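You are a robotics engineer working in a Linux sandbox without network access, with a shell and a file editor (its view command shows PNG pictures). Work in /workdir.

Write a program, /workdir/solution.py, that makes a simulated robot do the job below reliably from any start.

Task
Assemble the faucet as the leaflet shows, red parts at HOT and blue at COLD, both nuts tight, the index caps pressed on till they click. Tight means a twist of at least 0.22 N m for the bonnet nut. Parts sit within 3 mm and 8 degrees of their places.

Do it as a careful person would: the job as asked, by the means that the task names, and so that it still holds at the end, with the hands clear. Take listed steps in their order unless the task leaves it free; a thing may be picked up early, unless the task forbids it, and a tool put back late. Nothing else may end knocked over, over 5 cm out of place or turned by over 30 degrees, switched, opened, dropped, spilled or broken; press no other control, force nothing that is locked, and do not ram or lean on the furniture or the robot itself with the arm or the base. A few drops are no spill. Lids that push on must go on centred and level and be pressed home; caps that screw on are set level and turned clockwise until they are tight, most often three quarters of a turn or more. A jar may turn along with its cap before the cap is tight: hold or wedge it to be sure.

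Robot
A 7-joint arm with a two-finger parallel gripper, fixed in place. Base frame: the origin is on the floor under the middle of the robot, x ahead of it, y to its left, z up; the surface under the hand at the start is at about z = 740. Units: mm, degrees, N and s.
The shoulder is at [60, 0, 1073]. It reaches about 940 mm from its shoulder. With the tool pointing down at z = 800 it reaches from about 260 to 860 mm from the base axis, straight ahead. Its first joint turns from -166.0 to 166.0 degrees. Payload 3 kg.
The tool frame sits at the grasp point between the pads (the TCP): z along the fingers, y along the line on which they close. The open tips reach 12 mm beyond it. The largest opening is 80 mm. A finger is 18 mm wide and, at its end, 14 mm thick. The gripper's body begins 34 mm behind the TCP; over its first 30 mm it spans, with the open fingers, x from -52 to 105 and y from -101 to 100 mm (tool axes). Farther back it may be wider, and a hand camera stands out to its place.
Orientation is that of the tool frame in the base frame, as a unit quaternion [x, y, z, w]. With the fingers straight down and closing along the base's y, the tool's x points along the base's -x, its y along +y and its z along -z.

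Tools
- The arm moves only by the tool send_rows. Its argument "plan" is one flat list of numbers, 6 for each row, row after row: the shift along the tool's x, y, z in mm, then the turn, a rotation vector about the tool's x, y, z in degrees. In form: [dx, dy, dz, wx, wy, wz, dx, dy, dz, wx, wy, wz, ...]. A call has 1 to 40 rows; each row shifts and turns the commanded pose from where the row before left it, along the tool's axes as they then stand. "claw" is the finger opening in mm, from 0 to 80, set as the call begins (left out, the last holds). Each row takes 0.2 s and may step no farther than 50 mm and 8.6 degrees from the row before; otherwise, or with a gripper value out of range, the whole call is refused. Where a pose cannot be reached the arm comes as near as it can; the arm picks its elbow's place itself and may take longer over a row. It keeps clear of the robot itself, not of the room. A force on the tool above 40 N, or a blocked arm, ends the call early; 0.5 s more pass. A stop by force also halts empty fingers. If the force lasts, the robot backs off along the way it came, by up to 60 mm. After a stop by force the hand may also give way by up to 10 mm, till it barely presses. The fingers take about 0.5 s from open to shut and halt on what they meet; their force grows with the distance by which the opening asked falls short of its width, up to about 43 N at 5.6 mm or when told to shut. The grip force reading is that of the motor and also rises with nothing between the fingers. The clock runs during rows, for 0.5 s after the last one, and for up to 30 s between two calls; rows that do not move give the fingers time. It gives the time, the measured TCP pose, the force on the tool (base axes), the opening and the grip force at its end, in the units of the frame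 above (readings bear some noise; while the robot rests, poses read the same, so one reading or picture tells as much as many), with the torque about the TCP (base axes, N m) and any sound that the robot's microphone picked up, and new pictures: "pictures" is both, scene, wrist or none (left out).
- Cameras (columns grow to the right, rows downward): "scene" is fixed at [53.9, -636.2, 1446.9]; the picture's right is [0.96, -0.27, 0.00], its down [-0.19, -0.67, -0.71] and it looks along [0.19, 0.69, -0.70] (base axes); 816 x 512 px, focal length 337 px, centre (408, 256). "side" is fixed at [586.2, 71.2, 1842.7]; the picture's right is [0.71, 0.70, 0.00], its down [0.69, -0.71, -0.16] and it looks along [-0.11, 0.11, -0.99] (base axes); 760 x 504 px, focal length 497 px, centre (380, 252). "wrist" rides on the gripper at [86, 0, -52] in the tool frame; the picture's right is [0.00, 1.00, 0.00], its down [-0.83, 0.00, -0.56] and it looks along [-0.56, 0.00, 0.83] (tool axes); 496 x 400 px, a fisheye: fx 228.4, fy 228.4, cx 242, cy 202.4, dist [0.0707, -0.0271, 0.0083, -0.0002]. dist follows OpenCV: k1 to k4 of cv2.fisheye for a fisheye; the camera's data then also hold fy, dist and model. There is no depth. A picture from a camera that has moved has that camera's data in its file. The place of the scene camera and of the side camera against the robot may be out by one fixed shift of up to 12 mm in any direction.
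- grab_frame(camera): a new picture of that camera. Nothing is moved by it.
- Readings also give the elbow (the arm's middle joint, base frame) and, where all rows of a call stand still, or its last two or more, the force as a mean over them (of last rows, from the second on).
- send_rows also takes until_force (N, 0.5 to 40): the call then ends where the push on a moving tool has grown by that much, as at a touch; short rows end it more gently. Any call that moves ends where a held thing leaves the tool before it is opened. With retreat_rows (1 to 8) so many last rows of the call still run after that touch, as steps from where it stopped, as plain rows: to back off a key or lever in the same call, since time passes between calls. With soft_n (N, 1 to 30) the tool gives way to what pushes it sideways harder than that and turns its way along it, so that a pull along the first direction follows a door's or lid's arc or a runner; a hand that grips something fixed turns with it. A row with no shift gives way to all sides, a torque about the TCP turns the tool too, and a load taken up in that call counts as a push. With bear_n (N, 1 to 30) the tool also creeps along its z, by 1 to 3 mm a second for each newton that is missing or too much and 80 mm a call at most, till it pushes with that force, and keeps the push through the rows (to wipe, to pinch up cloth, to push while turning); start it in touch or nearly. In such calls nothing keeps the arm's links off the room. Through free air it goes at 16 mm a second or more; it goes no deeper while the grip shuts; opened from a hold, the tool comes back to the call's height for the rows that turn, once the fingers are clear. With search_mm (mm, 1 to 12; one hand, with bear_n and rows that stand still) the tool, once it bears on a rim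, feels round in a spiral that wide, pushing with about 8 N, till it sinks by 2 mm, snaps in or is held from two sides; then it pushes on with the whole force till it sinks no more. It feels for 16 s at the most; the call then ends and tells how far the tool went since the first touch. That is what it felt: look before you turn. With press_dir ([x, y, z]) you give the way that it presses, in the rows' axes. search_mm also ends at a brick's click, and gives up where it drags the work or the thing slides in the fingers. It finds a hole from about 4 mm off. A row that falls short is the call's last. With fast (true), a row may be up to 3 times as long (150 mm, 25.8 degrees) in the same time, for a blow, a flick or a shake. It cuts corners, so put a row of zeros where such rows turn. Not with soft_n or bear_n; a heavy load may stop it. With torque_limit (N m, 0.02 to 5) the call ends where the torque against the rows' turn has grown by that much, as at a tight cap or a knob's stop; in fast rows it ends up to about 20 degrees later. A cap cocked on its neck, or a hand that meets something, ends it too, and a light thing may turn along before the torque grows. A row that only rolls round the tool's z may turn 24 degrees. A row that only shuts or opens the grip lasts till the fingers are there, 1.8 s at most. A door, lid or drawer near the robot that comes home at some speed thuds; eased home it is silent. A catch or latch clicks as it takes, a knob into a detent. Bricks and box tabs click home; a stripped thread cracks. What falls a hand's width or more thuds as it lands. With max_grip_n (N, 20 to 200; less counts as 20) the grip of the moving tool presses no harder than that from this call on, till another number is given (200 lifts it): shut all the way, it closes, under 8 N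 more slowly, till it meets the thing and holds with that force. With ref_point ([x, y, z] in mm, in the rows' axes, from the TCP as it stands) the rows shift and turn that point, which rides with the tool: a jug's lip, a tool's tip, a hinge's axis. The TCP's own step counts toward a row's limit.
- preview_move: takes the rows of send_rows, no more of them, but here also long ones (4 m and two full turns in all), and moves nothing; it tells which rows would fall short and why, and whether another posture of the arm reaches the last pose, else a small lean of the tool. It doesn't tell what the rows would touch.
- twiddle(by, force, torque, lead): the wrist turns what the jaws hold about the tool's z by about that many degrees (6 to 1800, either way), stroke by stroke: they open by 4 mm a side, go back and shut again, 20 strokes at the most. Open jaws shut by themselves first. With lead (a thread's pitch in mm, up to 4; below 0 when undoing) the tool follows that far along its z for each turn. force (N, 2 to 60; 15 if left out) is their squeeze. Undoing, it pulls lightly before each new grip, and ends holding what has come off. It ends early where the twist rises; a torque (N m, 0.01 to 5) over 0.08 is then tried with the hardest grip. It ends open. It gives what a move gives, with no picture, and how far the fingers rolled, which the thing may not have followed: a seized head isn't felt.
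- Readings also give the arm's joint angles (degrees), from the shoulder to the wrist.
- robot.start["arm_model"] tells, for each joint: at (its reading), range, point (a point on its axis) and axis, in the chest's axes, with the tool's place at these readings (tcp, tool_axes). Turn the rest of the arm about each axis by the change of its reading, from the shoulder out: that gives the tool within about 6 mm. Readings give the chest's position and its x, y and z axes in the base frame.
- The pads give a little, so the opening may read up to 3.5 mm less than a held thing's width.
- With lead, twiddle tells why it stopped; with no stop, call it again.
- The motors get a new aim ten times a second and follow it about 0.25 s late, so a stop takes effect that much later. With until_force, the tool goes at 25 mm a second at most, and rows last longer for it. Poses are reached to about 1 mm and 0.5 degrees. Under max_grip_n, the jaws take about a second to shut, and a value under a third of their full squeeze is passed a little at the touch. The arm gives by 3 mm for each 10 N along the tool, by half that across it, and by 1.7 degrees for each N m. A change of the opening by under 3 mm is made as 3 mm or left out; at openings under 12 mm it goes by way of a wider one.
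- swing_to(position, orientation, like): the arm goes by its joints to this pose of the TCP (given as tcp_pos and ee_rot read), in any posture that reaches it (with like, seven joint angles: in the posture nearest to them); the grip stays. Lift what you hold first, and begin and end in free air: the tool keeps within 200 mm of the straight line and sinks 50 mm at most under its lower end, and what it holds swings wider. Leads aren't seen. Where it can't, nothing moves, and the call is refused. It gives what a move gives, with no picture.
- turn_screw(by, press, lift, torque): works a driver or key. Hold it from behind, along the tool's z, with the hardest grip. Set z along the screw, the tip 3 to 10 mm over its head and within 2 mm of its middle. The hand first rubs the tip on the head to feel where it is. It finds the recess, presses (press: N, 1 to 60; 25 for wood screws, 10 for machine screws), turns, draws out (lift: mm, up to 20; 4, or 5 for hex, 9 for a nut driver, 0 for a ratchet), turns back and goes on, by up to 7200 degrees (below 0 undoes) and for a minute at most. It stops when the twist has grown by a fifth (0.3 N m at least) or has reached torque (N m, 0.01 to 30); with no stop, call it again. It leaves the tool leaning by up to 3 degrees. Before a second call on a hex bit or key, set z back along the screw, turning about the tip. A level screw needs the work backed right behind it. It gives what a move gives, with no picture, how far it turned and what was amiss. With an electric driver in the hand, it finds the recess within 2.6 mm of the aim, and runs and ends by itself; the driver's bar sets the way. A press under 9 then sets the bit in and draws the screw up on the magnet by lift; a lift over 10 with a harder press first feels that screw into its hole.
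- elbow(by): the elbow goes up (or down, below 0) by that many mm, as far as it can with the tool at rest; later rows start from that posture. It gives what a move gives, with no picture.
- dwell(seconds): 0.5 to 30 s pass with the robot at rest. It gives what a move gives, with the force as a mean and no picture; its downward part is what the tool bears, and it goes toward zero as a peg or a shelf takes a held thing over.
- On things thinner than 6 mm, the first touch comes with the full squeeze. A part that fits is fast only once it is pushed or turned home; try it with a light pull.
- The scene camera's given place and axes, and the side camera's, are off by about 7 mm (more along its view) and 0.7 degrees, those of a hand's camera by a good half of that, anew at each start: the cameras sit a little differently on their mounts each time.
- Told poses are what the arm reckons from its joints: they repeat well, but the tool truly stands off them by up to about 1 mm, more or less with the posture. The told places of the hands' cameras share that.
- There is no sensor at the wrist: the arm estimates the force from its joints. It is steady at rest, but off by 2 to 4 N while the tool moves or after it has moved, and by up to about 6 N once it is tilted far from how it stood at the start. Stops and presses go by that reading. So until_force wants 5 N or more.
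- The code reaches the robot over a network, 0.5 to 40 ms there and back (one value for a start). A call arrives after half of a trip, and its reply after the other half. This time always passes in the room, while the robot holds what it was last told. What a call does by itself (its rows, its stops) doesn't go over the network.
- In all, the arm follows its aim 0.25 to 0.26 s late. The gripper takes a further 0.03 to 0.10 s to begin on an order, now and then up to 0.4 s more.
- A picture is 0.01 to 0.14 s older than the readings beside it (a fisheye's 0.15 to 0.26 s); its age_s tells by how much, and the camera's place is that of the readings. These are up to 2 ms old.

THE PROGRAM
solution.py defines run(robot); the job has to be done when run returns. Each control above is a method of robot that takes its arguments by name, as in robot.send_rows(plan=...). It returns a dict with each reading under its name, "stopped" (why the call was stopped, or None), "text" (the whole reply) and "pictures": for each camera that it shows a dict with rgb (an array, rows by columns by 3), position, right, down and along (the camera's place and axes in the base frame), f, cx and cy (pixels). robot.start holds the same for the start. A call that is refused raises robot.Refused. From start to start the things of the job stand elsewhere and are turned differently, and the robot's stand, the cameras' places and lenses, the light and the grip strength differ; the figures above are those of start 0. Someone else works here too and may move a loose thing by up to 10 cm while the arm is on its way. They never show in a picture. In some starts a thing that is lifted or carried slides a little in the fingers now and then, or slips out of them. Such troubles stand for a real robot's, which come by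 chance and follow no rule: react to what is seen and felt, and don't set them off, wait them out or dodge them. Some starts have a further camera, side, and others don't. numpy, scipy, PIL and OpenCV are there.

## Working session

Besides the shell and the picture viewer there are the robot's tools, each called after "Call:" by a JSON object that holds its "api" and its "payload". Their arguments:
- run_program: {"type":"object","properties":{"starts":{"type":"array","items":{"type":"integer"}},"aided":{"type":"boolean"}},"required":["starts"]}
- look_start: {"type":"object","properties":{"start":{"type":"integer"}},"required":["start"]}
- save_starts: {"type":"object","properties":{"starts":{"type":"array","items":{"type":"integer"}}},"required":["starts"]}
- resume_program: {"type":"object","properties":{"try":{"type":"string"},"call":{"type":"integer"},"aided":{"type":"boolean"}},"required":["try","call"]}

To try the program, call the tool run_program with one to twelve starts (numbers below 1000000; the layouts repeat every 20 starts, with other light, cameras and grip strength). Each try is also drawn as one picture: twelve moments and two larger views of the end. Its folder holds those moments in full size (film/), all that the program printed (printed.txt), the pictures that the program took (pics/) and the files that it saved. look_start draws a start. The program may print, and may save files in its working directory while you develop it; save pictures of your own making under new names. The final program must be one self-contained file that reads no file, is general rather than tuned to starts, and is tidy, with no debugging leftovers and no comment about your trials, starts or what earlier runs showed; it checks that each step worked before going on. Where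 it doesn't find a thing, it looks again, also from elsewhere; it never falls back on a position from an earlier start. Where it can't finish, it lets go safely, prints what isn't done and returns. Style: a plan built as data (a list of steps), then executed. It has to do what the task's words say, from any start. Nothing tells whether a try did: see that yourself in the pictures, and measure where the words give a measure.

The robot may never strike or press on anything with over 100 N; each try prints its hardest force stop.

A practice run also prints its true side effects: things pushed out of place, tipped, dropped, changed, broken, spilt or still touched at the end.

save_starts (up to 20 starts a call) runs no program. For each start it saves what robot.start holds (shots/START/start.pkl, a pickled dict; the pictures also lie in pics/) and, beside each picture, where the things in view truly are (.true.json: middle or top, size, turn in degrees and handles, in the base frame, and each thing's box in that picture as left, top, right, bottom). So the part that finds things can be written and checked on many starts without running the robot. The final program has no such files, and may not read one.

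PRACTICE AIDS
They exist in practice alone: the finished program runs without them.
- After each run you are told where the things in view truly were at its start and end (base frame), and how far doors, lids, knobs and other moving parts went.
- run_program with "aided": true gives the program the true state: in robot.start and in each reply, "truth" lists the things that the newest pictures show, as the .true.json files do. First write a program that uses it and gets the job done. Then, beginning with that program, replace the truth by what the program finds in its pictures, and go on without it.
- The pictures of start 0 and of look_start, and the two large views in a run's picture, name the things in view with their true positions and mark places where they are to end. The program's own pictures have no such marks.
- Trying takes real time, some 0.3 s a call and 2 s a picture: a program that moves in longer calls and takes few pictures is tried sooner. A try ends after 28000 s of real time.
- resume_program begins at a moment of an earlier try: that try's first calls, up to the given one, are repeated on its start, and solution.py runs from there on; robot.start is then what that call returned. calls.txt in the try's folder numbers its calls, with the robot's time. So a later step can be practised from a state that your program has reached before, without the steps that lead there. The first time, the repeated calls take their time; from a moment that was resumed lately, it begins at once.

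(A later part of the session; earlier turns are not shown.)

```bash
cd /workdir/dev && cat src/c_shapes.py
```

```text
# ---------------------------------------------------------------- round things and their outlines

@dataclass(frozen=True)
class Kind:
    """A round thing, with its origin at the middle of its foot and z along its axis."""
    name: str
    profile: tuple  # (radius, height), from the foot up
    rims: tuple = ()  # further circles that may show, as (radius, height)
    shade: str = ""  # the material that shows however it rests
    marks: tuple = ()  # (material, radius, height) of circles that show that material while it stands
    hub: float = 0.0  # the height of the middle of its bulk
    grip: float = 0.0  # the TCP's height over the foot when it is held upright
    bore: float = 0.0
    rest: float = 0.0  # the height of its foot over the table while it waits
    slope: float = 0.0  # of its axis when it lies on its side

    @property
    def height(self):
        return self.profile[-1][1]

    @property
    def radius(self):
        return max(radius for radius, _ in self.profile)

    @property
    def width(self):
        """Its width between the pads."""
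        return 2 * float(self.radius_at(self.grip - np.arange(11)).max())

    def radius_at(self, heights):
        radii, levels = np.transpose(self.profile)
        return np.interp(heights, levels, radii, left=0, right=0)

    def surface(self):
        """Points on its mantle, no more than some 6 mm apart."""
        heights = np.r_[np.arange(0, self.height, 6), [z for _, z in self.profile]]
        return np.vstack([circle(r, z, int(r) + 4) for r, z in zip(self.radius_at(heights), heights)])

    def outline(self, eye):
        """Points on the edges that show from `eye`, and the edges' directions there."""
        points = [circle(radius, z, int(3 * radius) + 8) for radius, z in self.profile + self.rims]
        directions = [unit(np.cross(UP, ring)) for ring in points]
        away = np.hypot(*eye[:2])
        for (low, high), side in product(zip(self.profile, self.profile[1:]), (-1, 1)):
            count = int((high[1] - low[1]) / 2 * away / np.linalg.norm(eye))
            if away > 2 * low[0] and count > 1:
                limb = turn("z", bearing(eye) + side * np.degrees(np.arccos(low[0] / away)))
                points.append(np.linspace(limb @ [low[0], 0, low[1]], limb @ [high[0], 0, high[1]], count + 2)[1:-1])
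                directions.append(np.tile(unit(points[-1][1] - points[-1][0]), (count, 1)))
        points, directions = np.vstack(points), np.vstack(directions)
        sight = points[:, None] + unit(eye - points)[:, None] * np.arange(1, 90, 1.0)[:, None]
        radial = np.hypot(sight[..., 0], sight[..., 1])
        shown = ~((radial < self.radius_at(sight[..., 2]) - 0.2) & (radial > self.bore + 0.2)).any(1)
        return points[shown], directions[shown]

    def tipping(self, degrees):
        """The motions that tip it about its hub, round its x and its y."""
        shift = np.radians(degrees) * self.hub
        return np.array([[0, shift, 0, degrees, 0, 0], [-shift, 0, 0, 0, degrees, 0]])


def cartridge(colour):
    return Kind(f"{colour} cartridge", ((9.5, 0), (9.5, 22), (4, 22.1), (4, 64)), shade=colour,
                marks=((colour, 7, 11), ("brass", 1.5, 56)), hub=11, grip=50)


def cap(colour):
    return Kind(f"{colour} cap", ((9.4, 0), (9.4, 13), (7.9, 15)), rims=((4.4, 0),), shade=colour,
                marks=((colour, 5, 9), (colour, 2, 14)), hub=7.5, grip=18.5)


RED_CARTRIDGE, BLUE_CARTRIDGE, RED_CAP, BLUE_CAP = cartridge("red"), cartridge("blue"), cap("red"), cap("blue")
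NUT = Kind("bonnet nut", ((18.1, 0), (18.1, 20)), rims=((4.8, 20), (13.5, 0)), shade="brass",
           marks=(("brass", 13, 12),), hub=10, grip=23.5)
COLLAR = Kind("collar", ((24.5, 0), (22.5, 26)), rims=((20, 26), (19.5, 0)), shade="grey",
              marks=(("dark", 10, 22),), hub=13, grip=30, bore=20)
KNOB = Kind("knob", ((22.5, 0), (25.2, 11), (25.2, 21), (21.3, 31), (17, 34)), rims=((10.2, 34), (3.5, 0)),
            shade="grey", marks=(("grey", 18, 20),), hub=17, grip=22)
ROD = Kind("lift rod", ((2, 0), (2, 76), (6.9, 76.1), (6.9, 89), (4.9, 91)), shade="grey",
           marks=(("grey", 3, 90), ("wood", 14, 90)), hub=84, grip=84, rest=5, slope=3.7)
ROD_BLOCK = Kind("rod block", ((36, 0), (36, 30), (18, 30.1)))
NECK = Kind("valve neck", ((13.6, 0), (13.6, NECK_TOP - DECK_TOP)), rims=((10.2, NECK_TOP - DECK_TOP),))
SEARCH_ORDER = (RED_CARTRIDGE, BLUE_CARTRIDGE, NUT, KNOB, RED_CAP, BLUE_CAP, COLLAR, ROD)  # the most distinct first


@dataclass(eq=False)
class Thing:
    kind: Kind
    pose: Pose

    @property
    def hub(self):
        return self.pose.out([0, 0, self.kind.hub])

    @property
    def upright(self):
        return self.pose.tilt < 20

    @property
    def lying(self):
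        return 20 <= self.pose.tilt < 160

    def points(self):
        return self.pose.out(self.kind.surface())


def edge_strengths(view, kind, pose, motions):
    """For each motion of the pose and each point of the outline, how well an edge in the picture follows it."""
    points, directions = kind.outline(pose.into(view.camera.p))
    pixels = view.project(pose.out(points))
    shown = view.sample(view.clear, pixels) > 0.99
    if shown.sum() < 10:
        return np.zeros((len(motions), 1))
    a, b = unit(view.project(pose.out(points + 0.1 * directions)) - pixels)[shown].T
    turns = Rotation.from_rotvec(motions[:, 3:], degrees=True).as_matrix()
    moved = points[shown] @ turns.transpose(0, 2, 1) + motions[:, None, :3]
    xx, xy, yy = np.moveaxis(view.sample(view.edges, view.project(pose.out(moved))), -1, 0)
    along = a * a * xx + 2 * a * b * xy + b * b * yy
    return np.abs(xx + yy - along) ** 0.25 - np.abs(along) ** 0.25


def align(views, kind, pose, freedoms):
    """The pose whose outline fits the views best, and that fit's score.

    Each row of `freedoms` is a motion that the pose may make, at most, in either direction.
    """
    for scale, count in ((1.0, 25 if len(freedoms) < 3 else 15), (0.15, 9), (0.04, 7)):
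        motions = np.array(list(product(np.linspace(-scale, scale, count), repeat=len(freedoms)))) @ freedoms
        scores = np.mean([edge_strengths(view, kind, pose, motions).mean(1) for view in views], 0)
        pose = pose.moved(motions[np.argmax(scores)])
    return pose, scores.max()


def sideways(reach):
    return np.eye(6)[:2] * reach


def evidence(views, thing):
    """How much of the pictures' edges the thing explains; an edge that fails to show counts against it."""
    return sum((edge_strengths(view, thing.kind, thing.pose, np.zeros((1, 6))) - 0.05).sum() for view in views)


def resting_poses(kind, spot):
    """The ways to rest with the hub over a spot, upright first: each a pose and the motions it is unsure by."""
    yield Pose(spot + kind.rest * UP), sideways(12)
    if kind.height < 2 * kind.radius:
        yield Pose(spot + kind.height * UP, turn("x", 180)), sideways(12)
    for yaw in range(0, 360, 30):
        axes = turn("z", yaw) @ turn("y", 90 - kind.slope)
        yield Pose(spot + kind.radius * UP - kind.hub * axes[:, 2], axes), np.vstack([np.eye(6)[1:3] * 12, kind.tipping(15)[0]])


def identify(views, kind, spot):
    """The thing of this kind that rests near the spot, whichever way up, or None."""
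    rated = []
    for pose, freedoms in resting_poses(kind, spot):
        pose, outline = align(views, kind, pose, freedoms)
        thing = Thing(kind, pose)
        if outline > 0.07 and blend(views, thing.points(), kind.shade).mean() > 0.15:
            rated.append((evidence(views, thing) * (1.1 if thing.upright else 1.0), thing))
    return best_of(rated)


def ring_mean(views, grid, material, radius, z):
    """How much a ring round each cell of the grid, lifted by z, shows the material."""
    step = np.linalg.norm((grid[0, 1] - grid[0, 0])[:2])
    size = int(radius / step) + 1
    x, y = np.mgrid[-size:size + 1, -size:size + 1] * step
    ring = ramp(np.abs(np.hypot(x, y) - radius), step, 0)
    return cv2.filter2D(blend(views, grid + z * UP, material), -1, ring / ring.sum())


def on_wood(views, grid, kind):
    """How much the table's wood surrounds a thing of this kind at each cell of the grid."""
    return ramp(ring_mean(views, grid, "wood", kind.radius + 14, 0), 0.15, 0.5)


def find_standing(views, grid, free, wanted):
    """The wanted kinds that stand on the `free` cells of a table grid."""
    found = []
    for kind in sorted(set(wanted), key=SEARCH_ORDER.index):
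        likely = np.min([ring_mean(views, grid, material, radius, kind.rest + z) for material, radius, z in kind.marks], 0)
        likely = cv2.GaussianBlur(likely * on_wood(views, grid, kind), (0, 0), 1) * free
        candidates = []
        for cell in peaks(likely, 9, 0.2)[:12]:
            pose = Pose(grid[cell] + kind.rest * UP)
            near = [view for view in views if view.shows(pose.p + kind.height / 2 * UP)
                    and np.linalg.norm((view.camera.p - pose.p)[:2]) < 430]
            if near:
                pose, outline = align(near, kind, pose, sideways(10))
                marks = min(blend(near, pose.out(circle(radius, z)), material).mean() for material, radius, z in kind.marks)
                if outline > 0.06 and marks > 0.3:
                    candidates.append((outline * marks, Thing(kind, pose)))
        for _, thing in sorted(candidates, key=lambda candidate: -candidate[0]):
            if sum(other.kind is kind for other in found) < wanted.count(kind) and all(
                    np.linalg.norm((thing.hub - other.hub)[:2]) > kind.radius + other.kind.radius - 5 for other in found):
                found.append(thing)
    return found
```

```bash
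cd /workdir/dev && cat src/d_faucet.py src/e_scene.py src/f_arm.py
```

```text
# ---------------------------------------------------------------- the faucet

def spot_faucet(view):
    """The faucet's frame and its HOT side (+1 or -1 along y) as one picture shows them, or None."""
    grid = plane_grid(Pose(at_height(view.camera.p, NECK_TOP - 6)), (800, 800), 4)
    brass = cv2.GaussianBlur(view.sample(view.shades["brass"] * view.clear, view.project(grid)), (0, 0), 2.0)
    spots = [at_height(grid[cell], SLAB_TOP) for cell in peaks(brass, 9, 0.25)[:16]]
    local = plane_grid(Pose(np.zeros(3)), (84, 150), 6).reshape(-1, 3)
    margin = np.max(np.abs(local[:, :2]) - SLAB_HALF, 1)
    label = plane_grid(Pose(np.array([LABEL_X, LABEL_Y, 0])), (8, 16), 2).reshape(-1, 3)
    zones = ((view.shades["grey"], margin < -4, 0.7), (view.shades["wood"], margin > 14, 0.4))
    warmth = view.colour[..., 0] - view.colour[..., 1]
    best, best_score = None, 1.2
    for left in spots:
        for right in spots:
            if abs(np.linalg.norm(left - right) - 2 * NECK_Y) > 14:
                continue
            frame = Pose((left + right) / 2, turn("z", bearing(left - right) - 90))
            if frame.R[:, 0] @ (frame.p - SHOULDER) < 0:
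                continue
            pixels = view.project(frame.out(local))
            seen = view.sample(view.clear, pixels) > 0.5
            if any(seen[zone].mean() < share for _, zone, share in zones):
                continue
            labels = view.project(frame.out([label, label * [1, -1, 1]]))
            contrast = np.subtract(*view.sample(warmth, labels).mean(1))
            score = abs(contrast) + sum(view.sample(shade, pixels[zone & seen]).mean() for shade, zone, _ in zones)
            if abs(contrast) > 0.25 and view.sample(view.clear, labels).mean() > 0.9 and score > best_score:
                best, best_score = (frame, int(np.sign(contrast))), score
    return best


def calibrate(views, frame):
    """The correction of the camera's mount that makes all views agree on the slab's speckles."""
    spots = [(x, y) for x in (-45, 45) for y in range(-100, 101, 25)] + [(x, y) for x in (-15, 15) for y in (-103, 103)]
    half, mount = 12, np.zeros(6)
    for reach in (22, 4):
        window = plane_grid(Pose(np.zeros(3)), (half + reach,) * 2, 1.0)
        pairs = []
        for spot in spots:
            tiles = {}
            for view in views:
                pixels = view.project(frame.out(window + [*spot, 0]))
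                if view.sample(view.clear, pixels[reach:-reach, reach:-reach]).min() > 0.5:
                    tile = view.sample(view.rgb[..., 1].copy(), pixels)
                    tiles[view] = cv2.GaussianBlur(tile, (0, 0), 0.9) - cv2.GaussianBlur(tile, (0, 0), 4)
            for one, other in combinations(tiles, 2):
                match = cv2.matchTemplate(tiles[other], tiles[one][reach:-reach, reach:-reach], cv2.TM_CCOEFF_NORMED)
                shift = summit(match) if match.max() > 0.6 else None
                if shift is not None:
                    ends = frame.out([[*spot, 0], [*(spot + shift - reach), 0]])
                    pairs.append([views.index(one), *one.project(ends[0]), views.index(other), *other.project(ends[1])])
        if len(pairs) < 20:
            raise Failed("the slab shows too little to calibrate the camera on")
        sightings = np.reshape(pairs, (-1, 3))

        def mismatch(guess):
            points = np.zeros((len(sightings), 3))
            for index, view in enumerate(views):
                view.set_mount(guess)
                own = sightings[:, 0] == index
                points[own] = view.on_plane(sightings[own, 1:], SLAB_TOP)
            return np.r_[(points[::2] - points[1::2])[:, :2].ravel(), guess[:3] * 0.02, guess[3:] * 0.2]

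        for scale in (3.0, 0.3):
            mount = least_squares(mismatch, mount, loss="cauchy", f_scale=scale).x
        mismatch(mount)
    return mount


def measure_necks(frame, views):
    """The faucet's frame from its two necks; `views` holds, for each side, views from above that neck."""
    necks = {}
    for side in (1, -1):
        guess = Pose(at_height(frame.out([0, side * NECK_Y, 0]), DECK_TOP))
        pose, score = align(views[side], NECK, guess, sideways(18))
        if score < 0.12:
            raise Failed("a valve neck does not show")
        necks[side] = pose.p
    if abs(np.linalg.norm(necks[1] - necks[-1]) - 2 * NECK_Y) > 3:
        raise Failed("the valve necks are not as far apart as they should be")
    return Pose(at_height((necks[1] + necks[-1]) / 2, SLAB_TOP), turn("z", bearing(necks[1] - necks[-1]) - 90))


def spot_leaflet(views, frame):
    """The middle of the leaflet's front edge, with x towards its back, or None."""
    paper = np.zeros((13, 93), bool)
    paper[6:, 4:-4] = True
    kernel = np.where(paper, 1 / paper.sum(), -1 / (~paper).sum())
    best, best_score = None, 0.3
    for yaw in range(-30, 31, 2):
        axes = frame.R @ turn("z", yaw)
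        grid = plane_grid(Pose(at_height(frame.out([200, 0, 0]), TABLE), axes), (160, 450), 5)
        score = cv2.filter2D(blend(views, grid, "grey"), -1, kernel, borderType=cv2.BORDER_REPLICATE)
        if score.max() > best_score:
            best, best_score = Pose(grid[np.unravel_index(np.argmax(score), score.shape)], axes), score.max()
    return best
# ---------------------------------------------------------------- room for the hand

def sheet(corner, along, across, spacing):
    """Points that cover a parallelogram."""
    a, b = (np.linspace(0, 1, int(np.linalg.norm(side) / spacing) + 2) for side in (along, across))
    return (np.array(corner) + a[:, None, None] * along + b[:, None] * across).reshape(-1, 3)


def faucet_points(frame):
    """Points on the upper faces of the slab, the deck, the spout and the necks."""
    faces = [sheet([-x, -y, z], [2 * x, 0, 0], [0, 2 * y, 0], 8)
             for (x, y), z in ((SLAB_HALF, SLAB_TOP), (DECK_HALF, DECK_TOP), ((12, 140), TABLE + 8))]
    faces.append(sheet([9, -15, NECK_TOP - 4], [-122, 0, 19.5], [0, 30, 0], 6))
    faces += [circle(14, NECK_TOP) + [0, y, 0] for y in (-NECK_Y, NECK_Y)]
    return frame.at_z(0).out(np.vstack(faces))


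def leaflet_points(edge):
    """Points on the leaflet's sloping face and the sides of its stand, with a margin."""
    faces = [sheet([-10, -218, 0], [193, 0, 265], [0, 436, 0], 14)]
    faces += [sheet([-10 + run, y, 0], [0, 0, run * 265 / 193], [14, 0, 0], 14) for run in range(20, 200, 28) for y in (-218, 218)]
    return edge.out(np.vstack(faces))


def hand_boxes(opening):
    """Boxes, as two corners in the tool frame, that hold the fingers, the gripper, the camera and the flange."""
    fingers = [[[-9, side * opening / 2, z], [9, side * (opening / 2 + thickness), z + 23]]
               for side in (-1, 1) for z, thickness in ((-11, 14), (-34, 18))]
    return np.array(fingers + [[[-18, -98, -70], [18, 98, -34]], [[-32, -101, -100], [32, 101, -70]],
                               [[-54, -22, -100], [0, 22, -43]], [[0, -20, -100], [105, 20, -68]],
                               [[62, -20, -100], [105, 20, -45]], [[-55, -90, -260], [55, 90, -100]]], float)


def wrist_centre(pose):
    """The wrist lies 207 mm behind the TCP and 88 mm aside, towards the shoulder."""
    flange = pose.out([0, 0, -207])
    inward = SHOULDER - flange
    return flange + 88 * unit(inward - (inward @ pose.R[:, 2]) * pose.R[:, 2])


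def clearance(points, pose, opening, load=None):
    """The least gap between the hand at this pose and the table or the points.

    `load` is the held thing, with its pose in the tool frame.
    """
    boxes = hand_boxes(opening)
    centres, halves = boxes.mean(1), np.abs(boxes[:, 1] - boxes[:, 0]) / 2
    gaps = [np.min(pose.out(centres)[:, 2] - halves @ np.abs(pose.R[2])) - TABLE]
    local = pose.into(points)
    local = local[np.abs(local[:, :2]).max(1) < 140]
    if len(local):
        gaps.append(np.linalg.norm(np.maximum(np.abs(local[:, None] - centres) - halves, 0), axis=2).min())
    wrist = wrist_centre(pose)
    across = unit(np.cross(pose.R[:, 2], SHOULDER - wrist))
    for ball in (wrist - 65 * across, wrist + 65 * across, wrist + 110 * unit(SHOULDER + 80 * UP - wrist)):
        gaps.append(np.linalg.norm(points - ball, axis=1).min() - 65)
    if load and len(local):
        x, y, z = load.pose.into(local).T
        beyond = np.maximum([np.hypot(x, y) - load.kind.radius, np.abs(z - load.kind.height / 2) - load.kind.height / 2], 0)
        gaps.append(np.linalg.norm(beyond, axis=0).min())
    return min(gaps)
# ---------------------------------------------------------------- the arm

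TWISTS = (-60.0, 190.0)  # the hand's yaw against the arm's bearing, as far as the wrist turns freely
REST = [0.0] * 6


def azimuth(point):
    return bearing(point - SHOULDER)


def twist(pose):
    middle = np.mean(TWISTS)
    return wrap(hand_yaw(pose.R) - azimuth(pose.p) - middle) + middle


def within_reach(pose):
    return np.linalg.norm(wrist_centre(pose) - SHOULDER) < 712


def drawn_in(pose, radius):
    """The pose, brought no farther than `radius` from the arm's first axis."""
    outward = at_height(pose.p - SHOULDER, 0)
    return pose.shifted(-unit(outward) * max(np.linalg.norm(outward) - radius, 0))


def between(start, goal, step, swing):
    """Poses along the straight way to `goal`, turning the way round that the wrist allows."""
    roll = twist(goal) - twist(start) + wrap(azimuth(goal.p) - azimuth(start.p))
    rest = Rotation.from_matrix((turn("z", roll) @ start.R).T @ goal.R).as_rotvec()
    angle = np.hypot(roll, np.degrees(np.linalg.norm(rest)))
    count = int(np.ceil(max(np.linalg.norm(goal.p - start.p) / step, angle / swing, 1)))
    return [Pose(start.p + t * (goal.p - start.p), turn("z", t * roll) @ start.R @ Rotation.from_rotvec(t * rest).as_matrix())
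            for t in np.arange(1, count + 1) / count]


class Arm:
    """Moves to poses in the base frame, and keeps the newest readings."""

    def __init__(self, robot):
        self.robot, self.clicks = robot, 0
        self.read(robot.start)
        self.aim = self.pose

    def read(self, reply):
        self.pose = Pose(np.array(reply["tcp_pos"], float), Rotation.from_quat(reply["ee_rot"]).as_matrix())
        self.opening = reply["opening"]
        self.force = np.array(reply["ft_force"], float)
        self.torque = np.array(reply["wrist_torque"], float)
        self.elbow = np.array(reply["elbow"], float)
        self.text = reply["text"]
        self.clicks += "snap" in self.text
        self.stopped = bool(reply["stopped"]) or "out of reach" in self.text
        return reply

    def send(self, rows, **options):
        return self.read(self.robot.send_rows(plan=[float(value) for row in rows for value in row], **options))

    def move(self, *goals, step=45.0, swing=8.0, **options):
        """Go to the goals in turn. False where the arm was stopped on the way."""
        poses = [self.aim]
        for goal in goals:
            if np.abs(poses[-1].motion_to(goal)).max() > 0.01:
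                poses += poses[1:][-1:] + between(poses[-1], goal, step, swing)
        rows = [a.motion_to(b) for a, b in zip(poses, poses[1:])] or [REST]
        for first in range(0, len(rows), 40):
            self.send(rows[first:first + 40], **options)
            if self.stopped:
                self.aim = self.pose
                return False
        self.aim = poses[-1]
        return True

    def lower(self, z, step=2.0, force=6.0):
        """Go straight down to z, or till something is touched. True at a touch."""
        above = self.aim
        if self.move(above.at_z(z), step=step, until_force=force):
            return False
        if "row's line" in self.text:
            self.aim = above.at_z(self.pose.p[2])
        return True

    def grip(self, opening, **options):
        self.send([REST] * 3, claw=float(opening), **options)

    def picture(self):
        """A wrist picture, taken once the hand has come to rest."""
        return self.send([REST], pictures="wrist")["pictures"]["wrist"]

    def settle(self):
        """In free air, bring the reckoned aim halfway to the measured pose."""
        self.aim = self.aim.moved(self.aim.motion_to(self.pose) / 2)

    def raise_elbow(self):
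        """Bring the elbow back over the line from shoulder to wrist, if it has swung aside."""
        aside = unit(np.cross(UP, wrist_centre(self.pose) - SHOULDER))
        if abs((self.elbow - SHOULDER) @ aside) > 90:
            self.read(self.robot.elbow(by=200))
```

```bash
cd /workdir/dev && cat src/g_bench.py src/h_work.py
```

```text
# ---------------------------------------------------------------- looking and moving at the bench

LOOK_HEIGHT = TABLE + 192  # of the camera, for a close look; the fingertips then clear the finished faucet
SURVEY_HEIGHT = TABLE + 340
CROSSING_HEIGHT = TABLE + 115  # of the TCP, at the least; the fingertips then clear any loose part


class Bench:
    """What is known of the table, and the arm's safe ways over it."""

    def __init__(self, robot, parts):
        self.arm = Arm(robot)
        self.mount, self.wood = np.zeros(6), None
        self.faucet = self.leaflet = self.hot_side = self.block = None
        self.fixtures = np.zeros((0, 3))
        self.wanted = list(parts)  # the kinds that are not fitted yet
        self.loose, self.fitted = [], []
        self.held = None  # the thing in the hand, with its pose in the tool frame

    def look(self):
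        view = View(self.arm.picture(), self.arm.opening, self.mount, self.wood)
        self.arm.settle()
        return view

    def look_from(self, pose, **options):
        self.travel(pose, **options)
        return self.look()

    def camera_at(self, point, yaw):
        axes = hand_axes(yaw)
        return Pose(point - axes @ (CAMERA_AT + CAMERA_AXES @ self.mount[:3]), axes)

    def over_table(self, x, y, z, yaw=0.0):
        """The pose that puts the camera over a place given in the faucet's frame."""
        return drawn_in(self.camera_at(at_height(self.faucet.out([x, y, 0]), z), bearing(self.faucet.R[:, 0]) + yaw), 770)

    def obstacles(self, without=None):
        things = self.loose + self.fitted + [self.block]
        return np.vstack([self.fixtures] + [thing.points() for thing in things if thing and thing is not without])

    def in_sight(self, view, thing):
        """Whether nothing else stands between the camera and the thing."""
        line = np.linspace(thing.middle, view.camera.p, 40)[4:]
        return cKDTree(self.obstacles(thing)).query(line)[0].min() > thing.kind.radius / 2 + 4

    def roomiest(self, poses, opening, without=None, load=None, least=4.0):
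        """Of the reachable poses, the one with ample room that needs the least turning; or None."""
        points, now = self.obstacles(without), twist(self.arm.aim)
        rated = [(clearance(points, pose, opening, load), pose) for pose in poses
                 if within_reach(pose) and TWISTS[0] <= twist(pose) <= TWISTS[1]]
        rated = [(min(gap, 16) - 0.005 * abs(twist(pose) - now) - (twist(pose) / 70 - 1) ** 2, pose) for gap, pose in rated if gap >= least]
        return max(rated, key=lambda pair: pair[0])[1] if rated else None

    def way_to(self, goal):
        """Poses to pass on the way: up, across by the lowest and shortest clear route, and down."""
        start, points = self.arm.aim, self.obstacles()
        if not len(points):
            return [goal]
        for rise, radius in sorted(product(range(0, 330, 30), (900, 740, 640, 540)), key=lambda way: way[0] - way[1] / 4):
            up, over = (pose.at_z(max(pose.p[2], CROSSING_HEIGHT + rise)) for pose in (start, goal))
            way = [up, drawn_in(up, radius), drawn_in(over, radius), over]
            poses = (pose for a, b in zip(way, way[1:]) for pose in between(a, b, 20, 10))
            if all(within_reach(pose) and clearance(points, pose, self.arm.opening, self.held) > 10 for pose in poses):
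                return way + [goal]
        raise Failed("there is no clear way for the hand")

    def travel(self, goal, **options):
        arrived = self.arm.move(*self.way_to(goal), **options)
        self.check_hold()
        if not arrived:
            raise Failed("the arm was stopped on its way")

    def check_hold(self):
        if self.held and self.arm.opening < self.held.kind.width / 2:
            name, self.held = self.held.kind.name, None
            raise Failed(f"the {name} slipped out of the fingers")

    def find_faucet(self):
        """Spot the faucet, from the start pose or on a sweep round the robot, and confirm it from above."""
        arm = self.arm
        found = spot_faucet(View(arm.robot.start["pictures"]["wrist"], arm.opening, self.mount))
        arm.move(arm.aim.at_z(max(arm.aim.p[2], SURVEY_HEIGHT - 20)), claw=80)
        for sweep in (None, 20, 60, -25, 100, -65, 0, 40, 80):
            if sweep is not None:
                place = at_height(SHOULDER + turn("z", sweep) @ [450, 0, 0], SURVEY_HEIGHT + 20)
                found = spot_faucet(self.look_from(Pose(place, hand_axes(sweep))))
            if found:
                self.faucet = found[0]
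                view = self.look_from(self.over_table(-110, 0, SURVEY_HEIGHT))
                found = spot_faucet(view)
            if found:
                (self.faucet, self.hot_side), self.wood = found, view.wood
                return view
        raise Failed("the faucet is nowhere to be seen")

    def map_table(self):
        """Find the faucet, calibrate the camera on it, and find the leaflet and the loose parts."""
        wide = [self.find_faucet()]
        wide += [self.look_from(self.over_table(-170, y, z)) for y, z in
                 ((300, SURVEY_HEIGHT), (-300, SURVEY_HEIGHT), (0, SURVEY_HEIGHT - 80))]
        self.leaflet = spot_leaflet(wide, self.faucet)
        self.note_fixtures()
        close = {1: [], -1: []}
        for side, yaw in ((1, -45), (-1, 5), (1, 135), (-1, 185)):
            neck = at_height(self.faucet.out([0, side * NECK_Y, 0]), LOOK_HEIGHT)
            close[side].append(self.look_from(self.camera_at(neck, azimuth(neck) + yaw)))
        for _ in range(2):
            self.mount = calibrate(wide + close[1] + close[-1], self.faucet)
            self.faucet = measure_necks(self.faucet, close)
        self.leaflet = spot_leaflet(wide, self.faucet)
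        self.note_fixtures()
        self.note_parts(wide)

    def note_fixtures(self):
        self.fixtures = np.vstack([faucet_points(self.faucet)] + ([leaflet_points(self.leaflet)] if self.leaflet else []))

    def on_bare_table(self, points, margin=0.0):
        bare = (np.abs(self.faucet.into(points)[..., :2]) > np.add(SLAB_HALF, margin)).any(-1)
        if self.leaflet:
            bare &= (np.abs(self.leaflet.into(points)[..., :2] - [96, 0]) > np.add((96, 210), margin)).any(-1)
        return bare

    def note_parts(self, views):
        grid = plane_grid(Pose(at_height(self.faucet.out([30, 0, 0]), TABLE), self.faucet.R), (300, 570), 3)
        self.loose = find_standing(views, grid, self.on_bare_table(grid), self.wanted, [])
        for thing in self.loose:
            if thing.kind is ROD:
                self.block = Thing(ROD_BLOCK, thing.pose.at_z(TABLE))

    def survey(self, round_=0):
        """Look the table over again, from other places in each round."""
        x, shift, yaw = ((-170, 0, 0), (-40, 60, 60), (-200, -60, 0))[round_ % 3]
        self.note_parts([self.look_from(self.over_table(x, y + shift, SURVEY_HEIGHT, yaw)) for y in (300, 0, -300)])
# ---------------------------------------------------------------- the work

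YAWS = range(0, 360, 10)
NUT_TWIST = 0.38  # the 0.22 N m asked, and a margin for the noise in the reading
PALM_LIMIT = TABLE + 79.5  # the lowest TCP height at which the palm clears a seated cartridge's stem


def holding(thing, yaw, lean):
    """The hand's pose for gripping a standing thing."""
    axes = hand_axes(yaw, lean)
    pose = Pose(thing.pose.out([0, 0, thing.kind.grip - 6]) - 6 * axes[:, 2], axes)
    lowest = pose.out([[-9, 0, 12], [9, 0, 12]])[:, 2].min()
    return pose.shifted(max(thing.pose.p[2] + 5 - lowest, 0) * UP)


class Worker(Bench):
    """Fetches the parts and fits them."""

    def find(self, kind):
        """A loose thing of this kind, measured from straight above."""
        for round_ in range(4):
            for thing in sorted((t for t in self.loose if t.kind is kind), key=lambda t: np.linalg.norm(t.pose.p - self.faucet.p)):
                if self.measure(thing):
                    return thing
            self.survey(round_)
        raise Failed(f"no {kind.name} is to be seen")

    def measure(self, thing):
        for _ in range(3):
            above = at_height(thing.pose.p, LOOK_HEIGHT)
            poses = ([drawn_in(self.camera_at(above + rise * UP, yaw), radius) for yaw in YAWS]
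                     for radius in (900, 780) for rise in (0, 60))
            pose = next(filter(None, (self.roomiest(choice, 80, least=12) for choice in poses)), None)
            if pose is None:
                return False
            seen, _ = recognise([self.look_from(pose)], thing.kind, thing.pose, sideways(12))
            if seen is None:
                return False
            moved, thing.pose = np.linalg.norm(seen.pose.p - thing.pose.p), seen.pose
            if moved < 7:
                return True
        return False

    def pick(self, thing):
        """Grip the thing, with the hand as upright as reach and room allow, and lift it clear."""
        arm, kind = self.arm, thing.kind
        opening = kind.width + 14
        grasps = (self.roomiest([holding(thing, yaw, lean * way) for yaw in YAWS for way in {1, -1 if lean else 1}], opening, thing)
                  for lean in (0, 15, 25, 35, 45))
        grasp = next(filter(None, grasps), None)
        if grasp is None:
            raise Failed(f"there is no room to grip the {kind.name}")
        top = thing.points()[:, 2].max()
        view = self.look_from(grasp.at_z(top + 32), claw=opening)
        if self.in_sight(view, thing) and align([view], kind, thing.pose, sideways(3))[1] < 0.05:
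            raise Failed(f"the {kind.name} is no longer where it was")
        if arm.lower(grasp.p[2], step=4):
            arm.move(arm.aim.at_z(top + 32))
            raise Failed(f"the hand met something on its way down to the {kind.name}")
        arm.grip(0)
        if abs(arm.opening - kind.width + 1) > 4:
            arm.grip(opening)
            arm.move(arm.aim.at_z(top + 32))
            raise Failed(f"the fingers did not close on the {kind.name}")
        self.loose.remove(thing)
        in_hand = arm.pose.inverse() @ thing.pose
        self.held = Thing(kind, in_hand.shifted([0, -in_hand.p[1], 0]))
        self.gripped_view = self.look()
        arm.move(arm.aim.shifted(45 * UP), step=15)
        self.check_hold()

    def placing(self, foot):
        """The hand's poses that stand the held thing upright on `foot`."""
        return [Pose(foot, turn("z", yaw)) @ self.held.pose.inverse() for yaw in YAWS]

    def let_go(self, rise):
        kind = self.held.kind
        thing = Thing(kind, self.arm.pose @ self.held.pose)
        self.arm.grip(kind.width + 12)
        self.held = None
        self.arm.move(self.arm.aim.shifted(rise * UP), step=20)
        return thing

    def set_down(self):
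        """Stand the held thing on the nearest free spot that the upright hand reaches well."""
        kind, here = self.held.kind, self.arm.pose.p
        spots = plane_grid(Pose(at_height(self.faucet.out([-70, 0, 0]), TABLE), self.faucet.R), (120, 380), 20).reshape(-1, 3)
        spots = spots[np.abs(np.linalg.norm((spots - SHOULDER)[:, :2], axis=1) - 560) < 150]
        gaps = cKDTree(self.obstacles()[:, :2]).query(spots[:, :2])[0] - kind.radius
        for index in np.argsort(np.linalg.norm(spots - here, axis=1) - 8 * np.minimum(gaps, 60))[:20]:
            pose = self.roomiest(self.placing(spots[index]), kind.width + 12, load=self.held)
            if pose:
                self.travel(pose.shifted(20 * UP))
                self.arm.lower(pose.p[2] - 8)
                self.check_hold()
                thing = self.let_go(kind.height + 25)
                self.loose.append(Thing(kind, Pose(at_height(thing.pose.p, TABLE))))
                return
        raise Failed(f"there is no free spot for the {kind.name}")

    def fetch(self, kind):
        """Have a part of this kind upright in the upright hand."""
        for _ in range(4):
            self.arm.raise_elbow()
            self.pick(self.find(kind))
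            if self.held.pose.tilt > 176:
                return
            self.set_down()
        raise Failed(f"the {kind.name} cannot be gripped straight")

    def place_of(self, step):
        x, y = {"HOT": (0, self.hot_side * NECK_Y), "COLD": (0, -self.hot_side * NECK_Y), "middle": (ROD_HOLE_X, 0)}[step.place]
        return at_height(self.faucet.out([x, y, 0]), step.foot)

    def fit(self, step):
        """Fetch the part and lower it into its place."""
        arm, kind, place = self.arm, step.kind, self.place_of(step)
        self.fetch(kind)
        seat = self.roomiest([pose.at_z(max(pose.p[2], PALM_LIMIT)) for pose in self.placing(place)], kind.width + 12, least=1)
        if seat is None:
            raise Failed(f"there is no room for the hand at {step.place}")
        to_tcp = self.placing(place)[0].p[2] - place[2]
        self.travel(seat.at_z(step.mouth + to_tcp + 14))
        self.carried_view = self.look()
        arm.clicks = 0
        bottom = max(step.foot + to_tcp - 2, PALM_LIMIT)
        arm.move(seat.at_z(arm.aim.p[2] - 8))
        arm.lower(bottom)
        if arm.pose.p[2] > seat.p[2] + 2:
            arm.send([REST] * 2, bear_n=8, search_mm=4)
            arm.aim = arm.pose
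            if arm.pose.p[2] > seat.p[2] + 2:
                arm.lower(bottom)
        self.check_hold()
        if arm.pose.p[2] > seat.p[2] + 2:
            raise Failed(f"the {kind.name} does not go into its place")
        self.let_go(TABLE + 145 - arm.aim.p[2])
        self.fitted.append(Thing(kind, Pose(place)))
        self.wanted.remove(kind)

    def tighten(self, step):
        """Screw the nut down in strokes, till it twice stands a twist well over the one asked."""
        arm, place = self.arm, at_height(self.place_of(step), PALM_LIMIT)
        start, end = (Pose(place, hand_axes(azimuth(place) + yaw)) for yaw in (TWISTS[1] - 20, TWISTS[0] + 20))
        self.travel(start.shifted(40 * UP), claw=NUT.width + 10)
        arm.lower(place[2], step=4)
        turned = proofs = 0
        while proofs < 2 and turned < 2000:
            arm.move(start, swing=20)
            arm.grip(0, max_grip_n=35)
            arm.move(end, swing=10, torque_limit=NUT_TWIST)
            stroke = twist(start) - twist(arm.pose)
            proofs = proofs + 1 if "torque grew" in arm.text and stroke < 70 else 0
            turned += max(stroke, 20)
            arm.grip(NUT.width + 10)
        print('nut', round(turned), proofs)
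        arm.move(arm.aim.shifted(65 * UP), max_grip_n=200)

    def press(self, step):
        """Press the cap with the closed fingertips till it has clicked."""
        arm, top = self.arm, self.place_of(step) + (step.kind.height + 12) * UP
        if arm.clicks:
            return
        self.travel(self.roomiest([Pose(top + 14 * UP, hand_axes(yaw)) for yaw in YAWS], 0), claw=0)
        arm.lower(top[2] - 4, force=5)
        for _ in range(7):
            if not arm.clicks:
                arm.move(arm.aim.shifted(-2 * UP), step=1)
        arm.move(arm.aim.at_z(top[2] + 16))
        if not arm.clicks:
            raise Failed(f"the {step.kind.name} did not click")


@dataclass(frozen=True)
class Step:
    action: str
    kind: Kind
    place: str
    foot: float  # the height of the part's foot once the step is done
    mouth: float = 0.0  # the height at which its foot first meets what takes it


PLAN = [
    Step("fit", RED_CARTRIDGE, "HOT", DECK_TOP, NECK_TOP),
    Step("fit", BLUE_CARTRIDGE, "COLD", DECK_TOP, NECK_TOP),
    Step("fit", NUT, "HOT", DECK_TOP + 12, STEM_TOP),
    Step("tighten", NUT, "HOT", DECK_TOP + 8),
    Step("fit", NUT, "COLD", DECK_TOP + 12, STEM_TOP),
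    Step("tighten", NUT, "COLD", DECK_TOP + 8),
    Step("fit", COLLAR, "HOT", DECK_TOP, STEM_TOP),
    Step("fit", COLLAR, "COLD", DECK_TOP, STEM_TOP),
    Step("fit", KNOB, "HOT", DECK_TOP + 28, STEM_TOP),
    Step("fit", KNOB, "COLD", DECK_TOP + 28, STEM_TOP),
    Step("fit", RED_CAP, "HOT", DECK_TOP + 59, STEM_TOP),
    Step("press", RED_CAP, "HOT", DECK_TOP + 57),
    Step("fit", BLUE_CAP, "COLD", DECK_TOP + 59, STEM_TOP),
    Step("press", BLUE_CAP, "COLD", DECK_TOP + 57),
    Step("fit", ROD, "middle", SLAB_TOP, DECK_TOP + 3),
]


def run(robot):
    worker = Worker(robot, [step.kind for step in PLAN if step.action == "fit"])
    worker.map_table()
    for step in PLAN:
        for attempt in range(3):
            try:
                getattr(worker, step.action)(step)
                break
            except Failed as trouble:
                print(f"{step.action} {step.kind.name} at {step.place}: {trouble}")
                if worker.held:
                    worker.arm.move(worker.arm.aim.shifted(80 * UP))
                    worker.set_down()
        else:
            return
```

```bash
cd /workdir/dev && cat log.py off.py fake.py fallen.py t23.py build.py sub.py p.sh
```

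```text
import pickle, sys, traceback, builtins
_run = run
def run(robot):
    np.set_printoptions(suppress=True, precision=1, linewidth=200)
    STD=('time_s','tcp_pos','ee_rot','ft_force','wrist_torque','opening','grasp_force','joint angles','elbow','joints allow','chest','mean force','stops so far')
    NM={'red valve cartridge':RED_CARTRIDGE,'blue valve cartridge':BLUE_CARTRIDGE,'red index cap':RED_CAP,'blue index cap':BLUE_CAP,'bonnet nut':NUT,'chrome collar':COLLAR,'acrylic knob':KNOB,'lift rod':ROD}
    out=open('log.txt','w'); calls=[]; W=[]; state={}
    def note(*a): builtins.print(*a,file=out); out.flush()
    def both(*a): builtins.print('[%d]'%(len(calls)-1),*a); note('**',*a)
    globals()['print']=both
    init=Bench.__init__
    def init2(self,*a): W.append(self); init(self,*a)
    Bench.__init__=init2
    read=Arm.read
    def read2(self,r):
        read(self,r); w=W[0]; f=sys._getframe(1); st=[]
        while f:
            if f.f_code.co_filename==read.__code__.co_filename and f.f_code.co_name not in('run','send','read2','picture','<genexpr>','<listcomp>'): st.append(f.f_code.co_name)
            f=f.f_back
        ex=[l[:150].replace('the force on the tool changed by as much as was asked','touch').split('; the commanded')[0] for l in r['text'].split('\n') if not l.startswith(STD)]
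        h=getattr(w,'held',None); hs=''
        if h and r.get('truth'):
            want=self.pose.out(h.middle); c=[t for t in r['truth'] if NM.get(t['name']) is h.kind]
            if c:
                t=min(c,key=lambda t:np.linalg.norm(t['centre']-want)); d=self.pose.into(t['centre'])-h.middle
                hs='held %s off %s tilt %s'%(h.kind.name,d,t['tilt'])
                if state.get('h') is h and 'let_go' not in st and (np.linalg.norm(d-state['d'])>2.2 or abs(t['tilt']-state['t'])>2.5): builtins.print('[%d] SLIDE'%len(calls),'<'.join(st),hs,'was',state['d'],state['t'],'z %.0f'%self.pose.p[2])
                state.update(h=h,d=d,t=t['tilt'])
        note(len(calls),'%.1f'%r['time_s'],'<'.join(st),self.pose.p,'tw %.0f ln %.0f'%(twist(self.pose),180-self.pose.tilt),'o %.1f/%.0f'%(r['opening'],r['grasp_force']),'F',self.force,'Tz %.2f'%self.torque[2],'q3 %.0f'%r['joint angles'][2],hs,'|'.join(ex))
        odd=[e for e in ex if not e.endswith('touch') and 'snap' not in e and 'tighten' not in st and 'raise_elbow' not in st or 'heard' in e and 'snap' not in e or 'limit at' in e]
        if odd: builtins.print('[%d]'%len(calls),'<'.join(st[-2:]),self.pose.p,'|'.join(odd).replace('the tool went since the first touch','search')[:110])
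        pic=(r.get('pictures') or {}).get('wrist')
        calls.append(dict(st=st,t=r['time_s'],p=self.pose.p,R=self.pose.R,opening=r['opening'],truth=r.get('truth'),text=ex,held=h and (h.kind.name,h.pose.p,h.pose.R),
            pic=pic and dict(pic,rgb=cv2.imencode('.png',np.asarray(pic['rgb']))[1])))
        return r
    Arm.read=read2
    try: _run(robot)
    except Exception: builtins.print(traceback.format_exc()[-900:])
    w=W[0]
    pickle.dump(dict(calls=calls,mount=w.mount,wood=w.wood,frame=w.faucet and (w.faucet.p,w.faucet.R),leaflet=w.leaflet and (w.leaflet.p,w.leaflet.R)),open('log.pkl','wb'))
"offline helpers"
import sys,glob,json,pickle,os
sys.path.insert(0,'/workdir/dev')
from truth import truth
exec(''.join(open(f).read() for f in sorted(glob.glob('/workdir/dev/src/*.py'))))
np.set_printoptions(suppress=True,precision=2,linewidth=200)
def getpic(f):
    d=json.load(open(f[:-4]+'.json')); d['rgb']=cv2.imread(f)[...,::-1].copy(); return d
def survey(run):
    d=pickle.load(open(run+'/log.pkl','rb')); vs=[]
    for e in d['log']:
        if e['tag']=='sweep': continue
        vs.append(View(e['pic'],e['opening'],np.zeros(6),vs[0].wood if vs else None)); vs[-1].tag=e['tag']; vs[-1].truth=e['truth']
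    return vs,Pose(*d['frame'])
def save(im,f='/workdir/dev/v.png'): cv2.imwrite(f,np.clip(im,0,255).astype(np.uint8)[...,::-1])
def overlay(v,k,p,half=50,sc=3,dots=True):
    c=v.project(p.out([0,0,k.height/2])).round().astype(int)
    M=np.array([[-sc,0,(c[0]+half)*sc],[0,-sc,(c[1]+half)*sc]],float)
    im=cv2.warpAffine((255*(v.rgb/255)**.75).astype(np.uint8),M,(2*half*sc,)*2,flags=cv2.INTER_CUBIC)
    if dots:
        px=v.project(p.out(k.outline(p.into(v.camera.p))[0])); px=px[v.sample(v.clear,px)>.99]
        for q in px@M[:,:2].T+M[:,2]: cv2.circle(im,tuple(q.round().astype(int)),1,(0,255,0),-1)
    return im
def grid(ts,cols):
    ts=list(ts)
    while len(ts)%cols: ts.append(np.zeros_like(ts[0]))
    return np.vstack([np.hstack(ts[i:i+cols]) for i in range(0,len(ts),cols)])
NAMES={'red valve cartridge':RED_CARTRIDGE,'blue valve cartridge':BLUE_CARTRIDGE,'red index cap':RED_CAP,'blue index cap':BLUE_CAP,'bonnet nut':NUT,'chrome collar':COLLAR,'acrylic knob':KNOB,'lift rod':ROD}
ALL=[RED_CARTRIDGE,BLUE_CARTRIDGE,NUT,NUT,COLLAR,COLLAR,KNOB,KNOB,RED_CAP,BLUE_CAP,ROD]
KIND={k.name:k for k in ALL}
class Run:
    def __init__(s,r):
        s.dir=glob.glob('/workdir/runs/'+r+'*')[0] if not r.startswith(('runs','/')) else r
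        d=pickle.load(open(s.dir+'/log.pkl','rb')); s.calls=d['calls']; s.mount=d['mount']; s.wood=d['wood']
        s.frame=d['frame'] and Pose(*d['frame']); s.leaflet=d['leaflet'] and Pose(*d['leaflet'])
    def view(s,i):
        c=s.calls[i]; p=dict(c['pic'],rgb=cv2.imdecode(c['pic']['rgb'],1)); v=View(p,c['opening'],s.mount,s.wood); v.truth=c['truth']; v.call=c; v.i=i; return v
    def pics(s,*tags): return [i for i,c in enumerate(s.calls) if c['pic'] and all(t in c['st'] for t in tags)]
def full(v,sc=1,label=''):
    im=cv2.resize((255*(v.rgb[::-1,::-1]/255)**.75).astype(np.uint8),None,fx=sc,fy=sc,interpolation=cv2.INTER_CUBIC); cv2.putText(im,label,(3,14),0,.5,(255,255,0),1); return im
from off import *
import re
LEAF={}
for f in glob.glob('/workdir/runs/*/log.pkl'):
    pass
FR={4:(740,40,0),3:(690,90,0),6:(353.5,622.3,45),8:(353.5,480.8,45),14:(353.5,551.5,45),18:(740,90,0)}
class FakeArm:
    opening=80
def layout(s):
    if s in FR: x,y,yaw=FR[s]; f=Pose(np.array([x,y,765.]),turn('z',yaw))
    else:
        d=pickle.load(open(f'/workdir/shots/{s}/start.pkl','rb')); f=spot_faucet(View(d['pictures']['wrist'],80,np.zeros(6)))[0]
        R=turn('z',round(bearing(f.R[:,0])/45)*45); q=f.p@R; q[:2]=np.round((q[:2]-40)/50)*50+40; f=Pose(R@q,R)
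    w=Worker.__new__(Worker); w.arm=FakeArm(); w.arm.aim=Pose(at_height(f.p,900),hand_axes(60+azimuth(f.p))); w.arm.pose=w.arm.aim
    w.faucet=f; w.fitted=[]; w.held=None; w.mount=np.zeros(6); w.hot_side=1
    L=[t for g in glob.glob(f'/workdir/shots/{s}/pics/*.true.json') for t in json.load(open(g))['things'] if t['name']=='leaflet']
    L=LEAVES.get(s) or (L and (*L[0]['centre'][:2],L[0]['yaw']))
    w.leaflet=Pose(np.array([L[0],L[1],740.]),turn('z',L[2]+90)).moved(np.array([-96.5,0,0,0,0,0])) if L else None
    w.note_fixtures()
    w.loose=[Thing(NAMES[t['name']],Pose(at_height(t['centre'],NAMES[t['name']].rest))) for t in truth(s) if t['name'] in NAMES]
    w.block=[Thing(ROD_BLOCK,t.pose.at_z(740)) for t in w.loose if t.kind is ROD][0]
    return w
LEAVES={7:(775,411,-39),9:(530,682,-39),12:(760,-532,-127),13:(724,640,-50),0:(857,108,-86),3:(902,-8,-93),6:(493,766,-47),14:(583,728,-47),18:(960,-21,-89),5:(467,698,-47),2:(617,661,-41),4:(969,-49,-90),10:(852,86,-81)}
from off import *
def cases():
    for n in sorted(glob.glob('/workdir/runs/024_*')):
        r=Run(n)
        for i,c in enumerate(r.calls):
            if c['pic'] and c['st']==['look','look_from']:
                v=r.view(i); ts=[t for t in c['truth'] if t['name'] in NAMES]
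                t=min(ts,key=lambda t:np.linalg.norm((t['centre']-v.camera.p)[:2]))
                if t['centre'][2]>700 and np.linalg.norm((t['centre']-v.camera.p)[:2])<100: yield n[-2:],r,v,t
if __name__=='__main__':
    ts=[]
    for n,r,v,t in cases():
        if t['tilt']>3:
            k=NAMES[t['name']]; im=overlay(v,k,Pose(np.array(t['centre'])-k.height/2*UP),50,2,False); cv2.putText(im,'%s %d %d'%(n,v.i,t['tilt']),(3,14),0,.5,(255,255,0),1); ts.append(im)
            if t['tilt'] in (90,180) and 'cart' not in k.name: print(n,v.i,t['name'],t['size'],t['foot_top_z'])
    save(grid(ts,7))
from fallen import *
from collections import defaultdict
def rate(views,k,spot):
    R=[]
    for pose,fr in resting_poses(k,spot):
        pose,o=align(views,k,pose,fr); t=Thing(k,pose); R.append((evidence(views,t),o,blend(views,t.points(),k.shade).mean(),t))
    up=R[0]; dn=R[1] if len(R)==14 else None; ly=max(R[-12:],key=lambda r:r[0])
    return up,dn,ly
if __name__=='__main__':
  rng=np.random.default_rng(0); ts=[]
  for n,r,v,t in cases():
    if t['tilt']>20:
        k=NAMES[t['name']]; spot=at_height(t['centre'],740)
        if 'cart' in k.name:
            g=plane_grid(Pose(spot+10*UP),(40,40),2); b=cv2.GaussianBlur(blend([v],g,k.shade),(0,0),3); spot=at_height(g[np.unravel_index(b.argmax(),b.shape)],740)
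        R=rate([v],k,spot+[*rng.uniform(-5,5,2),0]); print(n,v.i,k.name,t['tilt'],*['%5.1f/%.2f/%.2f'%x[:3] if x else '-' for x in R])
        b=max((x for x in R if x),key=lambda x:x[0])[3]; ts.append(overlay(v,k,b.pose,50,2))
  save(grid(ts,8))
  M=defaultdict(list)
  for n in sorted(glob.glob('/workdir/runs/022_*'))[:7]:
    r=Run(n)
    for i in r.pics('measure')[:14]:
        c=r.calls[i]; v=r.view(i); tt=[t for t in c['truth'] if t['name'] in NAMES and t['centre'][2]<795]
        t=min(tt,key=lambda t:np.linalg.norm((t['centre']-v.camera.p)[:2]))
        if np.linalg.norm((t['centre']-v.camera.p)[:2])>25: continue
        k=NAMES[t['name']]; up,dn,ly=rate([v],k,at_height(t['centre'],740)); M[k.name].append([up[0],up[1],up[2],dn[0]/up[0] if dn else 0,ly[0]/up[0]])
  for k,a in M.items(): a=np.array(a); print('%15s'%k,len(a),'min ev,outl,shade',a[:,:3].min(0),'ratio max',a[:,3:].max(0),'med',np.median(a[:,3:],0))
import sys,glob
parts=[open(f).read().strip('\n') for f in sorted(glob.glob('/workdir/dev/src/*.py'))+['/workdir/dev/'+a for a in sys.argv[1:]]]
src='\n\n\n'.join(parts)+'\n'
compile(src,'solution.py','exec')
open('/workdir/solution.py','w').write(src); print(len(src.split('\n')),'lines')
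def sub(f,*pairs):
    p='/workdir/dev/'+(f if '.' in f else 'src/'+[x for x in __import__('os').listdir('/workdir/dev/src') if x.startswith(f)][0]); s=open(p).read()
    for a,b in zip(pairs[::2],pairs[1::2]):
        assert s.count(a)==1,(s.count(a),a); s=s.replace(a,b)
    open(p,'w').write(s)
#!/bin/bash
# p.sh RUN from to
awk -v a=$2 -v b=$3 '$1=="**" {if(on)print; next} {on=($1>=a && $1<=b)} on' /workdir/runs/$1*/log.txt | sed 's/<fetch<fit//; s/<look_from//; s/move<//; s/stopped in row//; s/; the comm.*//; s/ q3 [-0-9]*//; s/  */ /g' | cut -c1-${4:-200}
```

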